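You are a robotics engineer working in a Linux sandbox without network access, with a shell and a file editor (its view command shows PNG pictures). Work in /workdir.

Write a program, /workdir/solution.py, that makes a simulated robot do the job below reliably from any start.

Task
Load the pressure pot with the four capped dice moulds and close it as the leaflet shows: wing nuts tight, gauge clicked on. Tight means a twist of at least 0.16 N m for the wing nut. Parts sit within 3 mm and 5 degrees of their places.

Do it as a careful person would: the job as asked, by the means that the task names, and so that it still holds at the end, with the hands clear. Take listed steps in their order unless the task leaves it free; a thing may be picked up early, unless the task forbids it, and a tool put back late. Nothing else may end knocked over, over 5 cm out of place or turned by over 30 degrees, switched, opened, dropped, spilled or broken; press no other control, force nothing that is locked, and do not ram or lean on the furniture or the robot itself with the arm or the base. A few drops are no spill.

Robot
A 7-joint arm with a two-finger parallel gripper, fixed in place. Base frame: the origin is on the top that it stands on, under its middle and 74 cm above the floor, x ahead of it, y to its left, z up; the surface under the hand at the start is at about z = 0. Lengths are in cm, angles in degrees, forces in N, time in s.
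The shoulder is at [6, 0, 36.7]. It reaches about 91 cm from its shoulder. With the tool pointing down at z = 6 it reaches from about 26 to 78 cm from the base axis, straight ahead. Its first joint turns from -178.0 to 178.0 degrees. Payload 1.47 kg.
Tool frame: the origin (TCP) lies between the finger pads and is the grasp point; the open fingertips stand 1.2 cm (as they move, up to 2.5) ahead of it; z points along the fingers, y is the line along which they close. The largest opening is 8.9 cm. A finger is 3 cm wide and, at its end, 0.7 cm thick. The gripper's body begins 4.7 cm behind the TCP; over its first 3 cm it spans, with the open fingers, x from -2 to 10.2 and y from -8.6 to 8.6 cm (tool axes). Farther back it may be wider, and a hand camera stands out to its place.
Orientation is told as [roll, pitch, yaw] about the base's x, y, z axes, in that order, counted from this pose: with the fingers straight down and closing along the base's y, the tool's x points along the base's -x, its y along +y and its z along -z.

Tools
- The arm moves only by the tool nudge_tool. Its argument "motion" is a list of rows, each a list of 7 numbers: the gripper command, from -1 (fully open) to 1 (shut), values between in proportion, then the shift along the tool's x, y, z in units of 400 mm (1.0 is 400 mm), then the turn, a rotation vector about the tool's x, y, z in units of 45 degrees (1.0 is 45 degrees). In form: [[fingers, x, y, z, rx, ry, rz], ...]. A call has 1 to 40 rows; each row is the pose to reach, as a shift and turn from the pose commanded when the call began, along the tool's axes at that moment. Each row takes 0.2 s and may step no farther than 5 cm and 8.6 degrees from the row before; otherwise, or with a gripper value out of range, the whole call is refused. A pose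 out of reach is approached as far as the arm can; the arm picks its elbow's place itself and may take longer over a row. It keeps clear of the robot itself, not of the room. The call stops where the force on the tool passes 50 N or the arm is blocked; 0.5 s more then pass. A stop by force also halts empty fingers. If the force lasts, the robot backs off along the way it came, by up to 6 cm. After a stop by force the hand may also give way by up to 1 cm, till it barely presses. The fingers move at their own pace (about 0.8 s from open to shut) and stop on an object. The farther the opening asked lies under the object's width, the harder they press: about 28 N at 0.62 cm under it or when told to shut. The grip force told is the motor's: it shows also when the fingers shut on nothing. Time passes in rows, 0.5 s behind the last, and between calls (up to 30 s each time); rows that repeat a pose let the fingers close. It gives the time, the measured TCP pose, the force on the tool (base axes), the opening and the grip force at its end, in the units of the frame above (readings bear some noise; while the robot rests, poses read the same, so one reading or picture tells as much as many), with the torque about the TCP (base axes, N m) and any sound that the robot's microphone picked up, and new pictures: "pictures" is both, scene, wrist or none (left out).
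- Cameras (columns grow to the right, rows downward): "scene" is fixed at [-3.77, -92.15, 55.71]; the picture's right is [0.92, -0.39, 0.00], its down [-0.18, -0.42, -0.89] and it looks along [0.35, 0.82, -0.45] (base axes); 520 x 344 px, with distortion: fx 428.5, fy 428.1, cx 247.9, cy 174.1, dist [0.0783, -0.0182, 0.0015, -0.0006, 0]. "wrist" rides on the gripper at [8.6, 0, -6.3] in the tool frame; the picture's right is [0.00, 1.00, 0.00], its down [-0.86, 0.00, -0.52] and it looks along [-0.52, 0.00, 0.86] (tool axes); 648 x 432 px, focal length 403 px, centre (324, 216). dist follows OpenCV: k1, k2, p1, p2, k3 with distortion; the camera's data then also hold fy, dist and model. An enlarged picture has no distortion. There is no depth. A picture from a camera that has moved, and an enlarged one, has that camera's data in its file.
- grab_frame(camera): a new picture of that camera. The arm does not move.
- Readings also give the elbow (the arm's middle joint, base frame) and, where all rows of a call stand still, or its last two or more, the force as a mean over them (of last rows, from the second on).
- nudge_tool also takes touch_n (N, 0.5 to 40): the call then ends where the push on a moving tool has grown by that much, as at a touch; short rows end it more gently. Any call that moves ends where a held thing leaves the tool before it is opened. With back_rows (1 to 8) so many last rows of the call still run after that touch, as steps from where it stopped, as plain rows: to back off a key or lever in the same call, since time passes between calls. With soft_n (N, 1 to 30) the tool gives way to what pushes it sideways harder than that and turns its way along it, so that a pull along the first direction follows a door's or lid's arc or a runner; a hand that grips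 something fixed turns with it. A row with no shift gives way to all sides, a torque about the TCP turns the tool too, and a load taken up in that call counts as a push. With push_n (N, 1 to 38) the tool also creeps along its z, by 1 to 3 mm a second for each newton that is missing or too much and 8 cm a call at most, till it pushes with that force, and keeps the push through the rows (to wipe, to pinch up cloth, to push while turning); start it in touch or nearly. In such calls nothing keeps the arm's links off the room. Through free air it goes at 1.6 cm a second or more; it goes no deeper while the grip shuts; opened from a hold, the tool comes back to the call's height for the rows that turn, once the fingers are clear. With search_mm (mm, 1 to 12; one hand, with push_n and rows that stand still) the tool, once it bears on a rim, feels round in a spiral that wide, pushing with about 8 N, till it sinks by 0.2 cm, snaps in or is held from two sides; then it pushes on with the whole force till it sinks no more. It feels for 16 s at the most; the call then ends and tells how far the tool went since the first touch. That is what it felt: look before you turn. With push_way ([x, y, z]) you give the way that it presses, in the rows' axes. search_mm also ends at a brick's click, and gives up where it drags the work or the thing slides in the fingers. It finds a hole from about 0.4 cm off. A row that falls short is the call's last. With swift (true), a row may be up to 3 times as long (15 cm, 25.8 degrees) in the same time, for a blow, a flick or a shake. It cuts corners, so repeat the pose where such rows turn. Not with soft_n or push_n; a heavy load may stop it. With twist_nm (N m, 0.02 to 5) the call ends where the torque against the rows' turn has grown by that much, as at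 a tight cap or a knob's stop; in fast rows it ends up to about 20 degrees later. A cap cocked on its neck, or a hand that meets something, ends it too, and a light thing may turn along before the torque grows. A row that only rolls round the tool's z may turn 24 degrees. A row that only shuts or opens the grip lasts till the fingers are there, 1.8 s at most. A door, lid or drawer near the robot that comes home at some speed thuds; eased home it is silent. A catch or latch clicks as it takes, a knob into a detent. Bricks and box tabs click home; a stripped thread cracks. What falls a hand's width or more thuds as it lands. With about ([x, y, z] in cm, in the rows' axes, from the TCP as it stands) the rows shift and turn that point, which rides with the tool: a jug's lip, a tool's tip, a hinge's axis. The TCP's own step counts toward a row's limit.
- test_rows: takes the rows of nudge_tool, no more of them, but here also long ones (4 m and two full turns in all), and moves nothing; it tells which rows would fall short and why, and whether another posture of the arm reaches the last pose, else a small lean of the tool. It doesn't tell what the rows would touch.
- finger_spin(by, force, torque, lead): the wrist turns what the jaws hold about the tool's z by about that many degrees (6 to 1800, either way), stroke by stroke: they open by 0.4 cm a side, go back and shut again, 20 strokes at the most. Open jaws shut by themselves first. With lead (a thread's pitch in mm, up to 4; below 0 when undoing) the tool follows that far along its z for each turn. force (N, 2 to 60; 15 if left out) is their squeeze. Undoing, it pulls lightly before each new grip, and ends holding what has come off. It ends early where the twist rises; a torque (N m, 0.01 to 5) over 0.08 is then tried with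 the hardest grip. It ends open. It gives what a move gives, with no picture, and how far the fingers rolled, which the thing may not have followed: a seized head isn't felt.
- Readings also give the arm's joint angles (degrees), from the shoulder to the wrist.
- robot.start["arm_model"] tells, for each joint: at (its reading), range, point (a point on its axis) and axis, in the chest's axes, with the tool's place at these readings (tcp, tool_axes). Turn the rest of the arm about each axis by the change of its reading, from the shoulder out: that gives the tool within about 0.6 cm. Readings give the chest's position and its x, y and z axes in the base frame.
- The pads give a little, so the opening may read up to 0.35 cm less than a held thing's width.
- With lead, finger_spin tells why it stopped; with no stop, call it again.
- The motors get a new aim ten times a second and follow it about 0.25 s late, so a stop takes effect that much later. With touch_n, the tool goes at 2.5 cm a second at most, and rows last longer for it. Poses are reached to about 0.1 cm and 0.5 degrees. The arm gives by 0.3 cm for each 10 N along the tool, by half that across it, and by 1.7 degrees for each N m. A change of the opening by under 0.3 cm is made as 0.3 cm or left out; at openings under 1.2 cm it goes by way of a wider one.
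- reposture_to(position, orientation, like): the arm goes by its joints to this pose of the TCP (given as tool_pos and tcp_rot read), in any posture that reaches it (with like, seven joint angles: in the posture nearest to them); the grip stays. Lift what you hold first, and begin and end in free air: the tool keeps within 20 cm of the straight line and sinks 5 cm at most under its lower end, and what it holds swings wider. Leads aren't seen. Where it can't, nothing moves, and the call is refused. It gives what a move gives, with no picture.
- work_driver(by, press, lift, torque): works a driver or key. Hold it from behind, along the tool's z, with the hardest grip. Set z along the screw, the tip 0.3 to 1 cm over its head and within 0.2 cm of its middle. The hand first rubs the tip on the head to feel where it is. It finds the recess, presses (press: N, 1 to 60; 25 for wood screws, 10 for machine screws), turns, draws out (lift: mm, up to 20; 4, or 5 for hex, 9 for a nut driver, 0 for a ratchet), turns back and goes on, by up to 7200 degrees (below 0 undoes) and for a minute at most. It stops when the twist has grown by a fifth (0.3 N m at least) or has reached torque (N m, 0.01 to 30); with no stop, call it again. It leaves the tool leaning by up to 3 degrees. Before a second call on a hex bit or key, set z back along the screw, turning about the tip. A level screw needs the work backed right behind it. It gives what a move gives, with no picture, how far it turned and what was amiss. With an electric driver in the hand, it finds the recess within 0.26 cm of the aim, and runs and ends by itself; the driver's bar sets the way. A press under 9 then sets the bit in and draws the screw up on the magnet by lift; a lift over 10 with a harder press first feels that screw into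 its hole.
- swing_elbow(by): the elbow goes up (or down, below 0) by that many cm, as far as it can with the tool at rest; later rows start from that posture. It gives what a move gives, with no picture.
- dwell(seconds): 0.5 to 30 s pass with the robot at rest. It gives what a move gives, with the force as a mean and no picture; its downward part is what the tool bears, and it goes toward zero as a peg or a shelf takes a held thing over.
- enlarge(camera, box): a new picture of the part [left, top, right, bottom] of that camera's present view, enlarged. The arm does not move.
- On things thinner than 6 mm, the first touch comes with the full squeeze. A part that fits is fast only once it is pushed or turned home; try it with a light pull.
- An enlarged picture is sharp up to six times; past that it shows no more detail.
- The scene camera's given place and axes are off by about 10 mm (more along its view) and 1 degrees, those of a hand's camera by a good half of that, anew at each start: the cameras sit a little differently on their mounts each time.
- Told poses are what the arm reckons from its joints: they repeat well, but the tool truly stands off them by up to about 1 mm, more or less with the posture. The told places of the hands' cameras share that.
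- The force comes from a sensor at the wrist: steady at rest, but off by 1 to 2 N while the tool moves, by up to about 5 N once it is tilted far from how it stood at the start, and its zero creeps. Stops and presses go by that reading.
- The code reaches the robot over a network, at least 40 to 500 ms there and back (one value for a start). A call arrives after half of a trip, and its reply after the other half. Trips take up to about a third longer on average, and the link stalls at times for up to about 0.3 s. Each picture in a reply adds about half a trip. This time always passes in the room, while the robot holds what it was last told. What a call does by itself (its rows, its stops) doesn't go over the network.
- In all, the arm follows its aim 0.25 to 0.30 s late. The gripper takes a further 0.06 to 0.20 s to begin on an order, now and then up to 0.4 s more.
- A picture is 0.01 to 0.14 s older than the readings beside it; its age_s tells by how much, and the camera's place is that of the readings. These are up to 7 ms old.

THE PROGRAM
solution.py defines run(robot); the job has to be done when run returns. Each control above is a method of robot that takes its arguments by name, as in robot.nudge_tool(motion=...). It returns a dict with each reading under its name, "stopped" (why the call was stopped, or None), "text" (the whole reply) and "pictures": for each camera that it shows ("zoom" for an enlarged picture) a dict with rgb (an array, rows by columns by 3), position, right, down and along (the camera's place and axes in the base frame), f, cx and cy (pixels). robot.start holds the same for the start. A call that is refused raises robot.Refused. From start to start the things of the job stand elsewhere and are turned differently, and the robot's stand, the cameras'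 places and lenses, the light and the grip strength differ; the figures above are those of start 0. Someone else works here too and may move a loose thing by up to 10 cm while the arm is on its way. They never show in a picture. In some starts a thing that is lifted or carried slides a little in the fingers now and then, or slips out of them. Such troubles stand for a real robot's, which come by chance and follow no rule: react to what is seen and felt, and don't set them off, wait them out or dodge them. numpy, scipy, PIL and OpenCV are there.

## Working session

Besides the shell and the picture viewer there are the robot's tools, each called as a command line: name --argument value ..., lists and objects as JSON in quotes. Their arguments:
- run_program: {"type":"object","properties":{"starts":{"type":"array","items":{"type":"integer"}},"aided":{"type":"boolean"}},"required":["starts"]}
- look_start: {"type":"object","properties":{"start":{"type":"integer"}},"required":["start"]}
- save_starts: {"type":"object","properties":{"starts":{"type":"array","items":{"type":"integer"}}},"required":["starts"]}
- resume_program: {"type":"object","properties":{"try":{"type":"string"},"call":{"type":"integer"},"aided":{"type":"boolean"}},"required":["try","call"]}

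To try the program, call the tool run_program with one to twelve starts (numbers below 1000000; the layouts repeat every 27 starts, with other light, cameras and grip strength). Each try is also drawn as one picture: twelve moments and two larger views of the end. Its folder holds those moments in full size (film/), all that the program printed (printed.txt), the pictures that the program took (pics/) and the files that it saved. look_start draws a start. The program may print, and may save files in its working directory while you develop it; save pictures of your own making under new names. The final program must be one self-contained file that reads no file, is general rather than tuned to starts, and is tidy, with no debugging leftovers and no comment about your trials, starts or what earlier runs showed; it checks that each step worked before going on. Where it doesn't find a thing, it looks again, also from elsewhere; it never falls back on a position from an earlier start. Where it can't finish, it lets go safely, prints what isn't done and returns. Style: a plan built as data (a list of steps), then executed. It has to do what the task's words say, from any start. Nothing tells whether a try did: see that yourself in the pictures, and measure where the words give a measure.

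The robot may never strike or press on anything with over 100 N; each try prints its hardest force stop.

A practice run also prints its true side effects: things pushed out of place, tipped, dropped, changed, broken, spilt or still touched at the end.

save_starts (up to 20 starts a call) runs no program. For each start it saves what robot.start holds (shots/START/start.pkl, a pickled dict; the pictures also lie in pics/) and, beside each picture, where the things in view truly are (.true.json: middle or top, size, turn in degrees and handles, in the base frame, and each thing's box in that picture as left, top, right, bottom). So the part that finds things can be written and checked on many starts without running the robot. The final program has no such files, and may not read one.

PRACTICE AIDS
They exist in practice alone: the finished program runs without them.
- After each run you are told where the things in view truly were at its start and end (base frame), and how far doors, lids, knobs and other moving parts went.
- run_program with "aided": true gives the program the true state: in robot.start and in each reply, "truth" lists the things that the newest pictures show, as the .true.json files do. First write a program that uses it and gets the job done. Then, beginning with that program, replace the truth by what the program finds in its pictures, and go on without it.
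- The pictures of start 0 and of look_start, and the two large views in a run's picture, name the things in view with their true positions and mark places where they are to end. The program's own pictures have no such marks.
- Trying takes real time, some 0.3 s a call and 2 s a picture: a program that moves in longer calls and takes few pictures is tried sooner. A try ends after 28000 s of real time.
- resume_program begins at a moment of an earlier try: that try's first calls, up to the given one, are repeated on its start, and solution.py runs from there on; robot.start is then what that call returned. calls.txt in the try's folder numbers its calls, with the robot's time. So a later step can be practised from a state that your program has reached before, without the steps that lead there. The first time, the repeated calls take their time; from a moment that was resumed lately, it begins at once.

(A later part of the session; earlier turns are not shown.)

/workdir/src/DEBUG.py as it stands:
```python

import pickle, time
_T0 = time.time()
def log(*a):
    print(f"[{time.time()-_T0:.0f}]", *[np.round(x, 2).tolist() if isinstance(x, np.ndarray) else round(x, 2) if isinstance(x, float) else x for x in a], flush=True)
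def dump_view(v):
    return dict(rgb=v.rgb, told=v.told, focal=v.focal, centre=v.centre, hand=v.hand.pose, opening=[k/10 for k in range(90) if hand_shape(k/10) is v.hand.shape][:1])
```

```bash
cd /workdir && cat build.sh && wc -l src/* *.py && cat src/a_head.py src/b_shapes.py
```

```text
#!/bin/bash
# lib.py = all sources; solution.py = lib + optional experiment file
cd /workdir; cat src/[a-z]_*.py > lib.py
if [ -n "$1" ]; then cat lib.py src/DEBUG.py "$1" > solution.py; else cp lib.py solution.py; fi
     7 src/DEBUG.py
    93 src/a_head.py
   266 src/b_shapes.py
    66 src/c_kin.py
   197 src/d_fit.py
   219 src/e_arm.py
    52 cal0.py
    60 dev.py
    58 kin.py
    13 kin0.py
   841 lib.py
    21 meas.py
    12 mont.py
    18 off.py
   890 solution.py
     9 tab.py
    42 x_collect.py
  2864 total
"""Loads the pressure pot with its four capped dice moulds and closes it as the leaflet shows.

Lengths are in cm and angles in degrees; a pose is a 4 x 4 matrix in the base frame.
Things are found by fitting the edges of their shapes to pictures from the wrist camera.
"""
import itertools
from dataclasses import dataclass, field
from functools import lru_cache

import cv2
import numpy as np
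from scipy.spatial import ConvexHull
from scipy.spatial.transform import Rotation

X, Y, Z = np.eye(3)


class Trouble(Exception):
    """A step did not work out."""


# ---------------------------------------------------------------- poses

def shift(x=0.0, y=0.0, z=0.0):
    pose = np.eye(4)
    pose[:3, 3] = x, y, z
    return pose


def turn(axis, angle):
    pose = np.eye(4)
    pose[:3, :3] = cv2.Rodrigues(np.radians(angle) * np.asarray(axis, float))[0]
    return pose


def placed(pose, position):
    pose = pose.copy()
    pose[:3, 3] = position
    return pose


def inverse(pose):
    back = np.eye(4)
    back[:3, :3] = pose[:3, :3].T
    back[:3, 3] = -pose[:3, :3].T @ pose[:3, 3]
    return back


def apply(pose, points):
    return np.asarray(points, float) @ pose[:3, :3].T + pose[:3, 3]


def unit(vector):
    return vector / np.maximum(np.linalg.norm(vector, axis=-1, keepdims=True), 1e-9)


def wrap(angle, period=360.0):
    return (angle + period / 2) % period - period / 2


def bearing(vector):
    return float(np.degrees(np.arctan2(vector[1], vector[0])))


def angle_between(a, b):
    return float(np.degrees(np.arccos(np.clip(unit(a) @ unit(b), -1, 1))))


def tilt_of(pose):
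    return angle_between(pose[:3, 2], Z)


def turn_vector(pose):
    return Rotation.from_matrix(pose[:3, :3]).as_rotvec(degrees=True)


def righting(axis, toward=Z):
    """The shortest turn that brings one direction to another."""
    about = np.cross(axis, toward)
    return turn(unit(about) if np.linalg.norm(about) > 1e-6 else X, angle_between(axis, toward))


def upright(pose):
    return placed(righting(pose[:3, 2]) @ pose, pose[:3, 3])


def apart(a, b):
    """The level distance between two poses."""
    return float(np.linalg.norm(a[:2, 3] - b[:2, 3]))


DOWN = turn(Y, 180)


# ---------------------------------------------------------------- shapes

SKIN = 0.03


@dataclass
class Tube:
    """An upright cylinder, hollow if it has a bore."""
    radius: float
    low: float
    high: float
    bore: float = 0.0
    at: tuple = (0.0, 0.0)

    def gap(self, points):
        r = np.hypot(points[..., 0] - self.at[0], points[..., 1] - self.at[1])
        side = np.maximum(r - self.radius, self.bore - r) if self.bore else r - self.radius
        end = np.maximum(points[..., 2] - self.high, self.low - points[..., 2])
        return np.hypot(np.maximum(side, 0), np.maximum(end, 0)) + np.minimum(np.maximum(side, end), 0)

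    def hides(self, points, rays):
        start, way = points[:, :2] - self.at, rays[:, :2]
        a, b = np.maximum((way * way).sum(1), 1e-9), (start * way).sum(1)

        def span(radius):
            root = np.sqrt(np.maximum(b * b - a * ((start * start).sum(1) - radius ** 2), 0))
            return (-b - root) / a, (-b + root) / a

        rise = np.where(np.abs(rays[:, 2]) < 1e-9, 1e-9, rays[:, 2])
        ends = (self.low + SKIN - points[:, 2]) / rise, (self.high - SKIN - points[:, 2]) / rise
        enter, leave = span(self.radius - SKIN)
        enter = np.maximum(np.maximum(enter, np.minimum(*ends)), 0)
        leave = np.minimum(np.minimum(leave, np.maximum(*ends)), 1)
        hit = enter < leave
        if self.bore:
            first, last = span(self.bore + SKIN)
            hit &= (enter < first) | (leave > last)
        return hit

    def skin(self):
        angles = np.linspace(0, 2 * np.pi, max(8, int(5 * self.radius)), endpoint=False)
        return np.array([(self.at[0] + self.radius * np.cos(a), self.at[1] + self.radius * np.sin(a), z)
                         for a in angles for z in (self.low, self.high)])


class Hull:
    """The convex body round some corners."""

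    def __init__(self, corners):
        self.corners = np.array(corners, float)
        self.planes = np.unique(ConvexHull(self.corners).equations.round(6), axis=0)

    def gap(self, points):
        return (points @ self.planes[:, :3].T + self.planes[:, 3]).max(-1)

    def hides(self, points, rays):
        height = points @ self.planes[:, :3].T + self.planes[:, 3] + SKIN
        rate = rays @ self.planes[:, :3].T
        at = -height / np.where(np.abs(rate) < 1e-9, 1e-9, rate)
        return np.where(rate < 0, at, 0).max(1).clip(0) < np.where(rate >= 0, at, 1).min(1).clip(None, 1)

    def skin(self):
        return self.corners


def box(xs, ys, zs):
    return Hull(list(itertools.product(xs, ys, zs)))


def outline(corners):
    return list(zip(corners, corners[1:] + corners[:1]))


@dataclass(eq=False)
class Shape:
    """A kind of thing, with its origin in the middle of its foot: its bodies and the edges that show."""
    name: str
    solids: list
    circles: list = field(default_factory=list)
    walls: list = field(default_factory=list)
    lines: list = field(default_factory=list)
    period: float = 0.0
    pitch: float = 0.15

    def __post_init__(self):
        self.skin = np.vstack([solid.skin() for solid in self.solids])
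        self.height = self.skin[:, 2].max()
        self.middle = np.array([0, 0, self.height / 2])
        self.radius = np.linalg.norm(self.skin - self.middle, axis=1).max()
        points, ways = [np.zeros((0, 3))], [np.zeros((0, 3))]
        for radius, z, at in self.circles:
            count = int(np.clip(2 * np.pi * radius / self.pitch, 24, 120))
            a = np.linspace(0, 2 * np.pi, count, endpoint=False)
            points.append(np.c_[at[0] + radius * np.cos(a), at[1] + radius * np.sin(a), np.full(count, z)])
            ways.append(np.c_[-np.sin(a), np.cos(a), np.zeros(count)])
        for a, b in self.lines:
            self._add_line(points, ways, np.array(a, float), np.array(b, float))
        self._points, self._ways = np.vstack(points), np.vstack(ways)

    def _add_line(self, points, ways, a, b):
        count = max(2, int(np.linalg.norm(b - a) / self.pitch))
        points.append(a + np.outer((np.arange(count) + 0.5) / count, b - a))
        ways.append(np.tile(unit(b - a), (count, 1)))

    def edges(self, eye):
        """Points on the edges that an eye at this place sees, and the edges' directions there."""
        points, ways = [self._points], [self._ways]
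        for radius, low, high, at in self.walls:
            to_eye = eye[:2] - at
            if np.linalg.norm(to_eye) > 1.5 * radius:
                swing = np.arccos(radius / np.linalg.norm(to_eye))
                for a in np.arctan2(to_eye[1], to_eye[0]) + np.array([-swing, swing]):
                    x, y = at[0] + radius * np.cos(a), at[1] + radius * np.sin(a)
                    self._add_line(points, ways, np.array([x, y, low]), np.array([x, y, high]))
        points, ways = np.vstack(points), np.vstack(ways)
        rays = eye - points
        seen = ~self.hides(points, rays) & (np.abs((unit(rays) * ways).sum(1)) < 0.93)
        return points[seen], ways[seen]

    def hides(self, points, rays):
        return np.any([solid.hides(points, rays) for solid in self.solids], axis=0)

    def gap(self, points):
        return np.min([solid.gap(points) for solid in self.solids], axis=0)


@dataclass(eq=False)
class Thing:
    shape: Shape
    pose: np.ndarray
    score: float = 0.0
    seated: bool = False

    @property
    def middle(self):
        return apply(self.pose, self.shape.middle)

    def gap(self, points):
        return self.shape.gap(apply(inverse(self.pose), points))

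    def hides(self, points, eye):
        back = inverse(self.pose)
        points = apply(back, points)
        return self.shape.hides(points, apply(back, eye) - points)


def diagonals(radius):
    return [(radius * np.cos(a), radius * np.sin(a)) for a in np.radians([45, 135, 225, 315])]


MID = (0.0, 0.0)
STUDS = diagonals(9.15)
RINGS = diagonals(4.4)
POT_FLOOR, POT_FLANGE, POT_GASKET, STUD_TOP, POT_BORE = 0.4, 7.6, 7.75, 9.9, 7.3
CARRIER_FLOOR, RING_TOP = 0.35, 1.1
CAP_PLUG = 0.6
COVER_TOP, BLOCK_TOP, BLOCK_HALF = 0.6, 3.6, 1.35
HUB_RADIUS, HUB_TOP = 0.84, 1.1
WING = [(0.8, 0.33), (1.82, 0.87), (2.02, 1.97), (1.88, 2.2), (1.27, 2.2), (0.78, 1.12)]
LABEL = [(-3.5, -4.55, COVER_TOP), (3.5, -4.55, COVER_TOP), (3.5, -6.65, COVER_TOP), (-3.5, -6.65, COVER_TOP)]
RESIN = [(0.87, 0, 2.3), (0, 0.87, 2.3), (-0.87, 0, 2.3), (0, -0.87, 2.3)]

POT = Shape(
    "pot",
    [Tube(7.65, 0, POT_GASKET - 0.1, POT_BORE), Tube(7.65, 0, POT_FLOOR), Tube(10.3, 7.0, POT_FLANGE, POT_BORE)]
    + [Tube(0.4, POT_FLANGE, STUD_TOP, at=at) for at in STUDS],
    circles=[(10.3, POT_FLANGE, MID), (8.0, POT_GASKET, MID), (7.5, POT_GASKET, MID)]
    + [(0.4, STUD_TOP - 0.1, at) for at in STUDS],
    walls=[(0.4, POT_FLANGE + 0.1, STUD_TOP - 0.1, at) for at in STUDS], period=90, pitch=0.12)
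CARRIER = Shape(
    "carrier",
    [Tube(7.15, 0, CARRIER_FLOOR), Tube(0.5, 0, 4.8), Tube(0.9, 4.8, 6.4)]
    + [Tube(2.33, 0, RING_TOP, 2.1, at) for at in RINGS],
    circles=[(7.15, CARRIER_FLOOR, MID), (0.9, 6.3, MID), (0.9, 4.8, MID)]
    + [(radius, RING_TOP, at) for at in RINGS for radius in (2.1, 2.33)],
    walls=[(0.9, 4.8, 6.3, MID), (0.5, 0.6, 4.7, MID)], period=90, pitch=0.25)
MOULD = Shape(
    "mould", [Tube(2.0, 0, 2.3), Tube(2.0, 0, 3.0, 1.45)],
    circles=[(2.0, 3.0, MID), (1.54, 3.0, MID), (2.0, 0.05, MID)],
    walls=[(2.0, 0.1, 2.9, MID)], lines=outline(RESIN), period=90)
CAP = Shape(
    "cap", [Tube(2.0, CAP_PLUG, 1.8), Tube(1.38, 0, CAP_PLUG + 0.1)],
    circles=[(2.0, 1.75, MID), (2.0, CAP_PLUG, MID), (1.38, 0.05, MID)], walls=[(2.0, CAP_PLUG, 1.75, MID)])
COVER = Shape(
    "cover",
    [Tube(10.3, 0, COVER_TOP), box((-BLOCK_HALF, BLOCK_HALF), (-BLOCK_HALF, BLOCK_HALF), (0, BLOCK_TOP)),
     box((-3.6, 3.6), (-0.5, 0.5), (1.15, 2.15)), Tube(0.45, 0, 4.9)],
    circles=[(10.3, COVER_TOP, MID), (0.45, 4.8, MID)] + [(0.45, COVER_TOP, at) for at in STUDS],
    walls=[(0.45, BLOCK_TOP + 0.1, 4.8, MID)],
    lines=outline(LABEL) + outline([(x, y, BLOCK_TOP) for x, y in diagonals(BLOCK_HALF * 2 ** 0.5)]),
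    period=360, pitch=0.2)
NUT = Shape(
    "wing nut",
    [Tube(HUB_RADIUS, 0, HUB_TOP, 0.42)]
    + [Hull([(side * x, y, z) for x, z in WING for y in (-0.19, 0.19)]) for side in (-1, 1)],
    circles=[(HUB_RADIUS, 0.03, MID), (HUB_RADIUS, HUB_TOP - 0.03, MID), (0.48, 0.0, MID), (0.48, HUB_TOP, MID)],
    walls=[(HUB_RADIUS, 0.05, HUB_TOP - 0.05, MID)],
    lines=[line for side in (-1, 1) for y in (-0.19, 0.19)
           for line in outline([(side * x, y, z) for x, z in WING])[:-1]],
    period=180, pitch=0.12)
GAUGE = Shape(
    "gauge", [Tube(2.2, 1.9, 3.8), Tube(1.2, 0, 2.0)],
    circles=[(1.95, 3.8, MID), (2.2, 3.65, MID), (2.2, 1.9, MID), (1.2, 0.05, MID)],
    walls=[(2.2, 1.9, 3.65, MID), (1.2, 0.1, 1.3, MID)])

STAND = Thing(Shape("robot's stand", [box((-13.5, 12.6), (-16.3, 20.5), (6.8, 10)), Tube(11.5, 0, 7),
                                      Tube(6.4, 10, 11.2, at=(6, 0)), Tube(5.2, 10, 26, at=(6, 0)),
                                      Tube(3.0, 10, 120, at=(-11, 13))]), np.eye(4))
TABLE = Thing(Shape("table", [box((-150, 150), (-150, 150), (-50, 0))]), np.eye(4))

FULL_OPEN = 8.88


def tip_reach(opening):
    """How far the fingertips stand ahead of the TCP: they swing on links as they close."""
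    return float(np.sqrt(5.5 ** 2 - (opening / 2 - 0.89) ** 2) - 2.95)


@lru_cache(maxsize=None)
def hand_shape(opening):
    """The gripper in the tool frame, with points all over its surface as its skin."""
    half, tip = opening / 2, tip_reach(opening)
    knuckle = np.interp(opening, (0, 1.8, 4.4, 8.9), (5.3, 5.9, 7.0, 8.6))
    level = np.interp(opening, (0, 1.8, 4.4, 8.9), (-3.2, -3.4, -4.0, -6.2))
    blocks = []
    for side in (-1, 1):
        for width, section in (
                (1.5, [(half, tip - 3.85), (half, tip), (half + 0.7, tip - 3.85), (half + 0.7, tip)]),
                (1.0, [(half + 0.7, tip - 4), (half + 0.7, tip - 0.9), (half + 1.35, tip - 4), (half + 1.35, tip - 0.9)]),
                (1.45, [(min(half, 2.0), -4.6), (half + 0.4, tip - 3.6), (3.2, -4.6), (half + 1.7, tip - 3.9)]),
                (1.05, [(half + 1, tip - 4.6), (half + 1.3, tip - 3.4), (half + 2.6, tip - 6.3), (half + 3.6, tip - 5.3)]),
                (0.65, [(4.6, level - 3), (half + 3.3, tip - 5.1), (5.4, level - 3), (knuckle, level)])):
            blocks.append(([(x, side * y, z) for x in (-width, width) for y, z in section], 0.45))
    blocks.append(([(x * w, y, z) for x in (-1, 1) for y in (-4.9, 4.9) for w, z in ((3.7, -15), (2.4, -4.5))], 1.0))
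    blocks.append((list(itertools.product((-5.6, -3.0), (-1.7, 1.7), (-11.6, -7.9))), 1.0))
    blocks.append(([(x, y, z) for y in (-1.3, 1.3) for x, z in ((7.5, -7.3), (9.6, -6.0), (8.8, -9.4), (10.9, -8.1))], 0.9))
    blocks.append(([(x, y, z) for y in (-0.8, 0.8) for x, z in ((3, -11.7), (8.1, -8.2), (3, -13.1), (8.8, -9.3))], 0.9))
    skin = []
    for corners, pitch in blocks:
        cube = np.reshape(corners, (2, 2, 2, 3))
        counts = [2 + int(np.linalg.norm(np.diff(cube, axis=axis), axis=-1).max() / pitch) for axis in range(3)]
        weights = [np.linspace((1, 0), (0, 1), count) for count in counts]
        lattice = np.einsum("ia,jb,kc,abcd->ijkd", *weights, cube)
        inner = np.zeros(counts, bool)
        inner[1:-1, 1:-1, 1:-1] = True
        skin.append(lattice[~inner])
    shape = Shape("hand", [Hull(corners) for corners, _ in blocks[:11]])
    shape.skin = np.vstack(skin)
    return shape


def hand_at(pose, opening):
    return Thing(hand_shape(round(float(np.clip(opening, 0, FULL_OPEN)), 1)), pose)


def clearance(points, things):
    """The least distance from these points to any of the things, at most 5 cm."""
    least = 5.0
    low, high = points.min(0), points.max(0)
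    for thing in things:
        middle = thing.middle
        if np.linalg.norm(middle - middle.clip(low, high)) - thing.shape.radius < least:
            least = min(least, float(thing.gap(points).min()))
    return least
```

```bash
cd /workdir && cat src/c_kin.py src/d_fit.py
```

```text
# ---------------------------------------------------------------- the arm's kinematics

SHOULDER = np.array([6.0, 0.0, 36.7])
UPPER_ARM = np.array([5.25, 0.0, 29.3])
FOREARM = np.array([7.75, 0.0, -34.25])
WRIST = np.array([7.6, 0.0, -24.68])
LIMITS = np.array([(-175, 175), (-116, 118), (-175, 175), (-3, 181), (-175, 175), (-95, 178), (-175, 175)], float)
FLANGE = np.diag([1.0, -1.0, -1.0])


def turns(axis, angles):
    return Rotation.from_rotvec(np.outer(angles, axis), degrees=True).as_matrix()


def forward(joints):
    """The tool's poses for rows of joint angles, and balls (middles, radii) that cover the arm's links."""
    q = np.atleast_2d(joints).T
    upper = turns(Z, q[0]) @ turns(Y, q[1]) @ turns(Z, q[2])
    fore = upper @ turns(Y, q[3] - 180)
    hand = fore @ turns(Z, -q[4]) @ turns(Y, q[5])
    elbow = SHOULDER + upper @ UPPER_ARM
    wrist = elbow + fore @ FOREARM
    poses = np.tile(np.eye(4), (q.shape[1], 1, 1))
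    poses[:, :3, :3] = hand @ turns(Z, -q[6]) @ FLANGE
    poses[:, :3, 3] = wrist + hand @ WRIST
    balls = [elbow] + [wrist + fore[:, :, 2] * up for up in (24, 16, 8, 0)]
    balls += [wrist + hand @ np.array([7.6, 0, z]) for z in (0, -7.5)]
    return poses, np.stack(balls, 1), np.array([7.0, 5.5, 6.0, 6.5, 6.0, 5.0, 4.5])


def postures(pose, step=3.0):
    """All the joint angles that give this pose of the tool, in steps of the last joint."""
    last = np.arange(-174, 174.1, step)
    hand = pose[:3, :3] @ FLANGE @ turns(Z, last)
    line = pose[:3, 3] - hand @ WRIST - SHOULDER
    upper_length, fore_length = np.linalg.norm(UPPER_ARM), np.linalg.norm(FOREARM)
    cosine = ((line * line).sum(1) - upper_length ** 2 - fore_length ** 2) / (2 * upper_length * fore_length)
    near = np.abs(cosine) < 1
    if not near.any():
        return np.zeros((0, 7))
    last, hand, line = last[near], hand[near], unit(line[near])
    bend = np.degrees(np.arccos(cosine[near])) - bearing(FOREARM[::-2]) + bearing(UPPER_ARM[::-2])
    fold = turns(Y, bend)
    own = unit(UPPER_ARM + fold @ FOREARM)
    side, across = unit(np.cross(Z, line)), np.broadcast_to(Y, own.shape)
    flat = np.stack([line, side, np.cross(line, side)], -1) @ np.stack([own, across, np.cross(own, across)], 1)
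    fore, hinge = (flat @ fold)[:, :, 2], hand[:, :, 1]
    c = (fore * line).sum(1) * (line * hinge).sum(1)
    a, b = (fore * hinge).sum(1) - c, (np.cross(line, fore) * hinge).sum(1)
    ratio = -c / np.maximum(np.hypot(a, b), 1e-9)
    found = []
    for branch in (1, -1):
        swivel = np.arctan2(b, a) + branch * np.arccos(ratio.clip(-1, 1))
        upper = Rotation.from_rotvec(line * swivel[:, None]).as_matrix() @ flat
        rest = (upper @ fold).transpose(0, 2, 1) @ hand
        fifth = np.degrees(np.arctan2(rest[:, 0, 1], rest[:, 1, 1]))
        sixth = np.degrees(np.arctan2(-rest[:, 2, 0], rest[:, 2, 2]))
        for sign in (1, -1):
            first = np.degrees(np.arctan2(sign * upper[:, 1, 2], sign * upper[:, 0, 2]))
            second = sign * np.degrees(np.arccos(upper[:, 2, 2].clip(-1, 1)))
            third = np.degrees(np.arctan2(sign * upper[:, 2, 1], -sign * upper[:, 2, 0]))
            found.append(np.stack([first, second, third, bend + 180, fifth, sixth, last], 1)[np.abs(ratio) < 1])
    found = np.vstack(found)
    return found[((found > LIMITS[:, 0] + 1) & (found < LIMITS[:, 1] - 1)).all(1)]


# ---------------------------------------------------------------- fitting shapes to pictures

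class View:
    """A picture from the wrist camera. The mount is the camera's true pose within its told pose."""

    def __init__(self, picture, hand, mount):
        self.rgb = np.ascontiguousarray(picture["rgb"])
        self.told = np.eye(4)
        self.told[:3] = np.transpose([picture[key] for key in ("right", "down", "along", "position")])
        self.told[:3, :3] = Rotation.from_matrix(self.told[:3, :3]).as_matrix()
        self.focal, self.centre = picture["f"], np.array([picture["cx"], picture["cy"]]) - 0.5
        self.size = np.array(self.rgb.shape[1::-1])
        self.hand, self.mount = hand, mount
        self._slopes = {}

    @property
    def camera(self):
        return self.told @ self.mount

    @property
    def eye(self):
        return self.camera[:3, 3]

    def project(self, points):
        local = apply(inverse(self.camera), points)
        return self.centre + self.focal * local[..., :2] / np.maximum(local[..., 2:], 1e-3)

    def ray(self, pixels):
        flat = (np.asarray(pixels, float) - self.centre) / self.focal
        return np.concatenate([flat, np.ones_like(flat[..., :1])], -1) @ self.camera[:3, :3].T

    def at_height(self, pixels, z):
        ray = self.ray(pixels)
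        return self.eye + ray * (z - self.eye[2]) / np.minimum(ray[..., 2:], -1e-3)

    def scale(self, point):
        """Pixels per cm at a point."""
        return self.focal / max(apply(inverse(self.camera), point)[2], 1.0)

    def within(self, pixels, margin=3):
        return ((pixels > margin) & (pixels < self.size - 1 - margin)).all(-1)

    def slopes(self, blur):
        """The colour gradients along the columns and rows, in units of the picture's grain."""
        if blur not in self._slopes:
            smooth = cv2.GaussianBlur(np.sqrt(self.rgb.astype(np.float32) + 16), (0, 0), blur)
            slopes = [cv2.Sobel(smooth, cv2.CV_32F, *order) for order in ((1, 0), (0, 1))]
            grain = np.median(np.linalg.norm(slopes[0][::3, ::3], axis=2)) + 0.12 / blur
            self._slopes[blur] = [slope / grain for slope in slopes]
        return self._slopes[blur]

    def edge_maps(self, shrink):
        """For each of eight directions, how much each pixel of a shrunk picture looks like an edge across it."""
        if ("maps", shrink) not in self._slopes:
            gx, gy = self.slopes(1.2)
            xx, xy, yy = (gx * gx).sum(2), (gx * gy).sum(2), (gy * gy).sum(2)
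            strength = np.sqrt(np.hypot(xx - yy, 2 * xy))
            strength = strength ** 2 / (strength ** 2 + 16)
            direction = np.arctan2(2 * xy, xx - yy)
            reach = np.ones((shrink | 1, shrink | 1), np.uint8)
            maps = []
            for k in range(8):
                match = strength * np.maximum(np.cos(direction - k * np.pi / 4), 0) ** 2
                maps.append(cv2.GaussianBlur(cv2.dilate(match, reach), (0, 0), 0.4 * shrink)[::shrink, ::shrink])
            self._slopes["maps", shrink] = np.array(maps, np.float32)
        return self._slopes["maps", shrink]

    def edges(self, thing, blockers):
        """The thing's edge points that show: their places, their pixels and the normals there."""
        points, ways = thing.shape.edges(apply(inverse(thing.pose), self.eye))
        points, ways = apply(thing.pose, points), ways @ thing.pose[:3, :3].T
        pixels = self.project(points)
        keep = self.within(pixels)
        for other in blockers:
            if other is not thing and keep.any() and self._in_line(other, thing):
                keep[keep] = ~other.hides(points[keep], self.eye)
        along = unit(self.project(points + 0.01 * ways) - pixels)
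        return points[keep], pixels[keep], along[keep, ::-1] * (1, -1)

    def _in_line(self, other, thing):
        line = thing.middle - self.eye
        nearest = self.eye + line * np.clip((other.middle - self.eye) @ line / (line @ line), 0, 1)
        return np.linalg.norm(other.middle - nearest) < other.shape.radius + thing.shape.radius

    def seek(self, pixels, normals, reach):
        """How far along each normal the best edge lies, and how clear it is."""
        offsets = np.linspace(-reach, reach, 2 * int(np.ceil(min(reach, 9) * 2)) + 1)
        tangents = normals[:, ::-1] * (-1, 1)
        across, along = 0, 0
        for aside in (-1.5, 0, 1.5):
            grid = ((pixels + aside * tangents)[:, None] + offsets[:, None] * normals[:, None]).astype(np.float32)
            gx, gy = (cv2.remap(slope, grid, None, cv2.INTER_LINEAR) for slope in self.slopes(1.0))
            across = across + (gx * normals[:, :1, None] + gy * normals[:, 1:, None]) / 3
            along = along + (gx * tangents[:, :1, None] + gy * tangents[:, 1:, None]) / 3
        strength = np.linalg.norm(across, axis=2)
        pure = np.maximum(strength - 1.2 * np.linalg.norm(along, axis=2), 0)
        clear = pure ** 2 / (pure ** 2 + 6)
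        peak = np.zeros(strength.shape, bool)
        peak[:, 1:-1] = (strength[:, 1:-1] >= strength[:, :-2]) & (strength[:, 1:-1] > strength[:, 2:])
        merit = peak * clear * strength ** 0.25 * np.exp(-(offsets / reach) ** 2)
        rows, best = np.arange(len(pixels)), merit.argmax(1).clip(1, len(offsets) - 2)
        before, top, after = (strength[rows, best + k] for k in (-1, 0, 1))
        part = (0.5 * (after - before) / np.maximum(2 * top - before - after, 1e-6)).clip(-0.5, 0.5)
        return offsets[best] + part * (offsets[1] - offsets[0]), (clear * peak)[rows, best]


FREE = (3, 3, 3, 40, 40, 40)
STANDING = (3, 3, 0.02, 0.05, 0.05, 40)


def refine(thing, views, blockers=(), leeway=FREE, reaches=(0.25, 0.18, 0.12, 0.08, 0.06, 0.06), mount=False):
    """Pulls the thing's pose (and the camera's mount, if asked) onto the edges in the views.

    The leeway says how far it may shift along and turn about the base's axes. Sets the thing's score:
    the share of its edges that were found.
    """
    stiffness = 1 / np.r_[leeway[:3], np.radians(leeway[3:]), np.array([0.6] * 3 + [0.012] * 3) * (mount or 1e-6)] ** 2
    moved, thing.score = np.zeros(12), 0.0
    for reach in reaches:
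        rows, misses, weights, found, total = [], [], [], 0.0, 0
        for view in views:
            points, pixels, normals = view.edges(thing, [*blockers, view.hand])
            if len(points) < 10:
                continue
            scale = view.scale(thing.middle)
            offsets, clear = view.seek(pixels, normals, max(reach * scale, 2.5))
            local = apply(inverse(view.camera), points)
            pull = np.c_[normals, -(normals * local[:, :2]).sum(1) / local[:, 2]] * view.focal / local[:, 2:] / scale
            push = pull @ view.camera[:3, :3].T
            rows.append(np.c_[push, np.cross(points - thing.middle, push), -pull, -np.cross(local, pull)])
            misses.append(offsets / scale)
            weights.append(clear / (0.03 + 0.5 / scale) ** 2 / max(1, len(points) / 60))
            found += (clear * np.exp(-(offsets / max(1.5, 0.05 * scale)) ** 2)).sum()
            total += len(points)
        if not rows:
            break
        rows, misses, weights = np.vstack(rows), np.concatenate(misses), np.concatenate(weights)
        step = np.zeros(12)
        for _ in range(4):
            trust = weights / (1 + ((misses - rows @ step) / (0.4 * reach)) ** 2)
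            step = np.linalg.solve(rows.T @ (rows * trust[:, None]) + np.diag(stiffness),
                                   rows.T @ (trust * misses) - stiffness * moved)
        moved += step
        middle = thing.middle
        thing.pose = shift(*middle + step[:3]) @ turn(step[3:6], np.degrees(1)) @ shift(*-middle) @ thing.pose
        if mount:
            views[0].mount[:] = views[0].mount @ placed(turn(step[9:], np.degrees(1)), step[6:9])
        thing.score = found / total
    return thing


def sweep(thing, view, blockers, span):
    """Slides the thing's outline over the picture, up to span cm: how well it fits at best, and where."""
    scale = view.scale(thing.middle)
    shrink = max(1, int(round(0.09 * scale)))
    maps = view.edge_maps(shrink)
    _, pixels, normals = view.edges(thing, blockers)
    if len(pixels) < 15:
        return 0.0, view.project(thing.middle)
    pad = int(np.ceil(span * scale / shrink))
    if ("padded", shrink, pad) not in view._slopes:
        padded = np.pad(maps, ((0, 0), (pad, pad + 1), (pad, pad + 1)))
        view._slopes["padded", shrink, pad] = np.lib.stride_tricks.sliding_window_view(padded, (2 * pad + 1,) * 2, (1, 2))
    cells = np.round(pixels / shrink).astype(int)
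    bins = np.round(np.arctan2(normals[:, 1], normals[:, 0]) * 8 / np.pi).astype(int) % 8
    fits = view._slopes["padded", shrink, pad][bins, cells[:, 1], cells[:, 0]].mean(0)
    row, column = np.unravel_index(fits.argmax(), fits.shape)
    return float(fits[row, column]), view.project(thing.middle) + shrink * (np.array([column, row]) - pad)


def meeting_point(views, pixels, guess):
    """Where the rays through these pixels meet; the guess settles what they leave open."""
    normal, total = np.diag([1e-4, 1e-4, 0.02]), np.array([1e-4, 1e-4, 0.02]) * guess
    for view, pixel in zip(views, pixels):
        ray = unit(view.ray(pixel))
        across = np.eye(3) - np.outer(ray, ray)
        normal, total = normal + across, total + across @ view.eye
    return np.linalg.solve(normal, total)


def locate(shape, views, middle, attitudes, blockers=(), span=1.0, leeway=FREE, tries=3):
    """The best fit of a shape whose middle is near a point and whose attitude is near one of those given."""
    ranked = []
    for attitude in attitudes:
        thing = Thing(shape, placed(attitude, middle - attitude[:3, :3] @ shape.middle))
        fits, pixels = zip(*(sweep(thing, view, [*blockers, view.hand] if len(attitudes) < 40 else [], span)
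                             for view in views))
        spot = meeting_point(views, pixels, middle)
        if leeway[2] < 0.1:
            spot = np.mean([view.at_height(pixel, middle[2]) for view, pixel in zip(views, pixels)], axis=0)
        thing.pose[:3, 3] += spot - middle
        astray = max(np.linalg.norm(view.project(spot) - pixel) / view.scale(spot) for view, pixel in zip(views, pixels))
        ranked.append((np.mean(fits) - 0.1 * min(astray, 2), thing))
    ranked.sort(key=lambda entry: -entry[0])
    return max((refine(thing, views, blockers, leeway) for _, thing in ranked[:tries]), key=lambda thing: thing.score)
```

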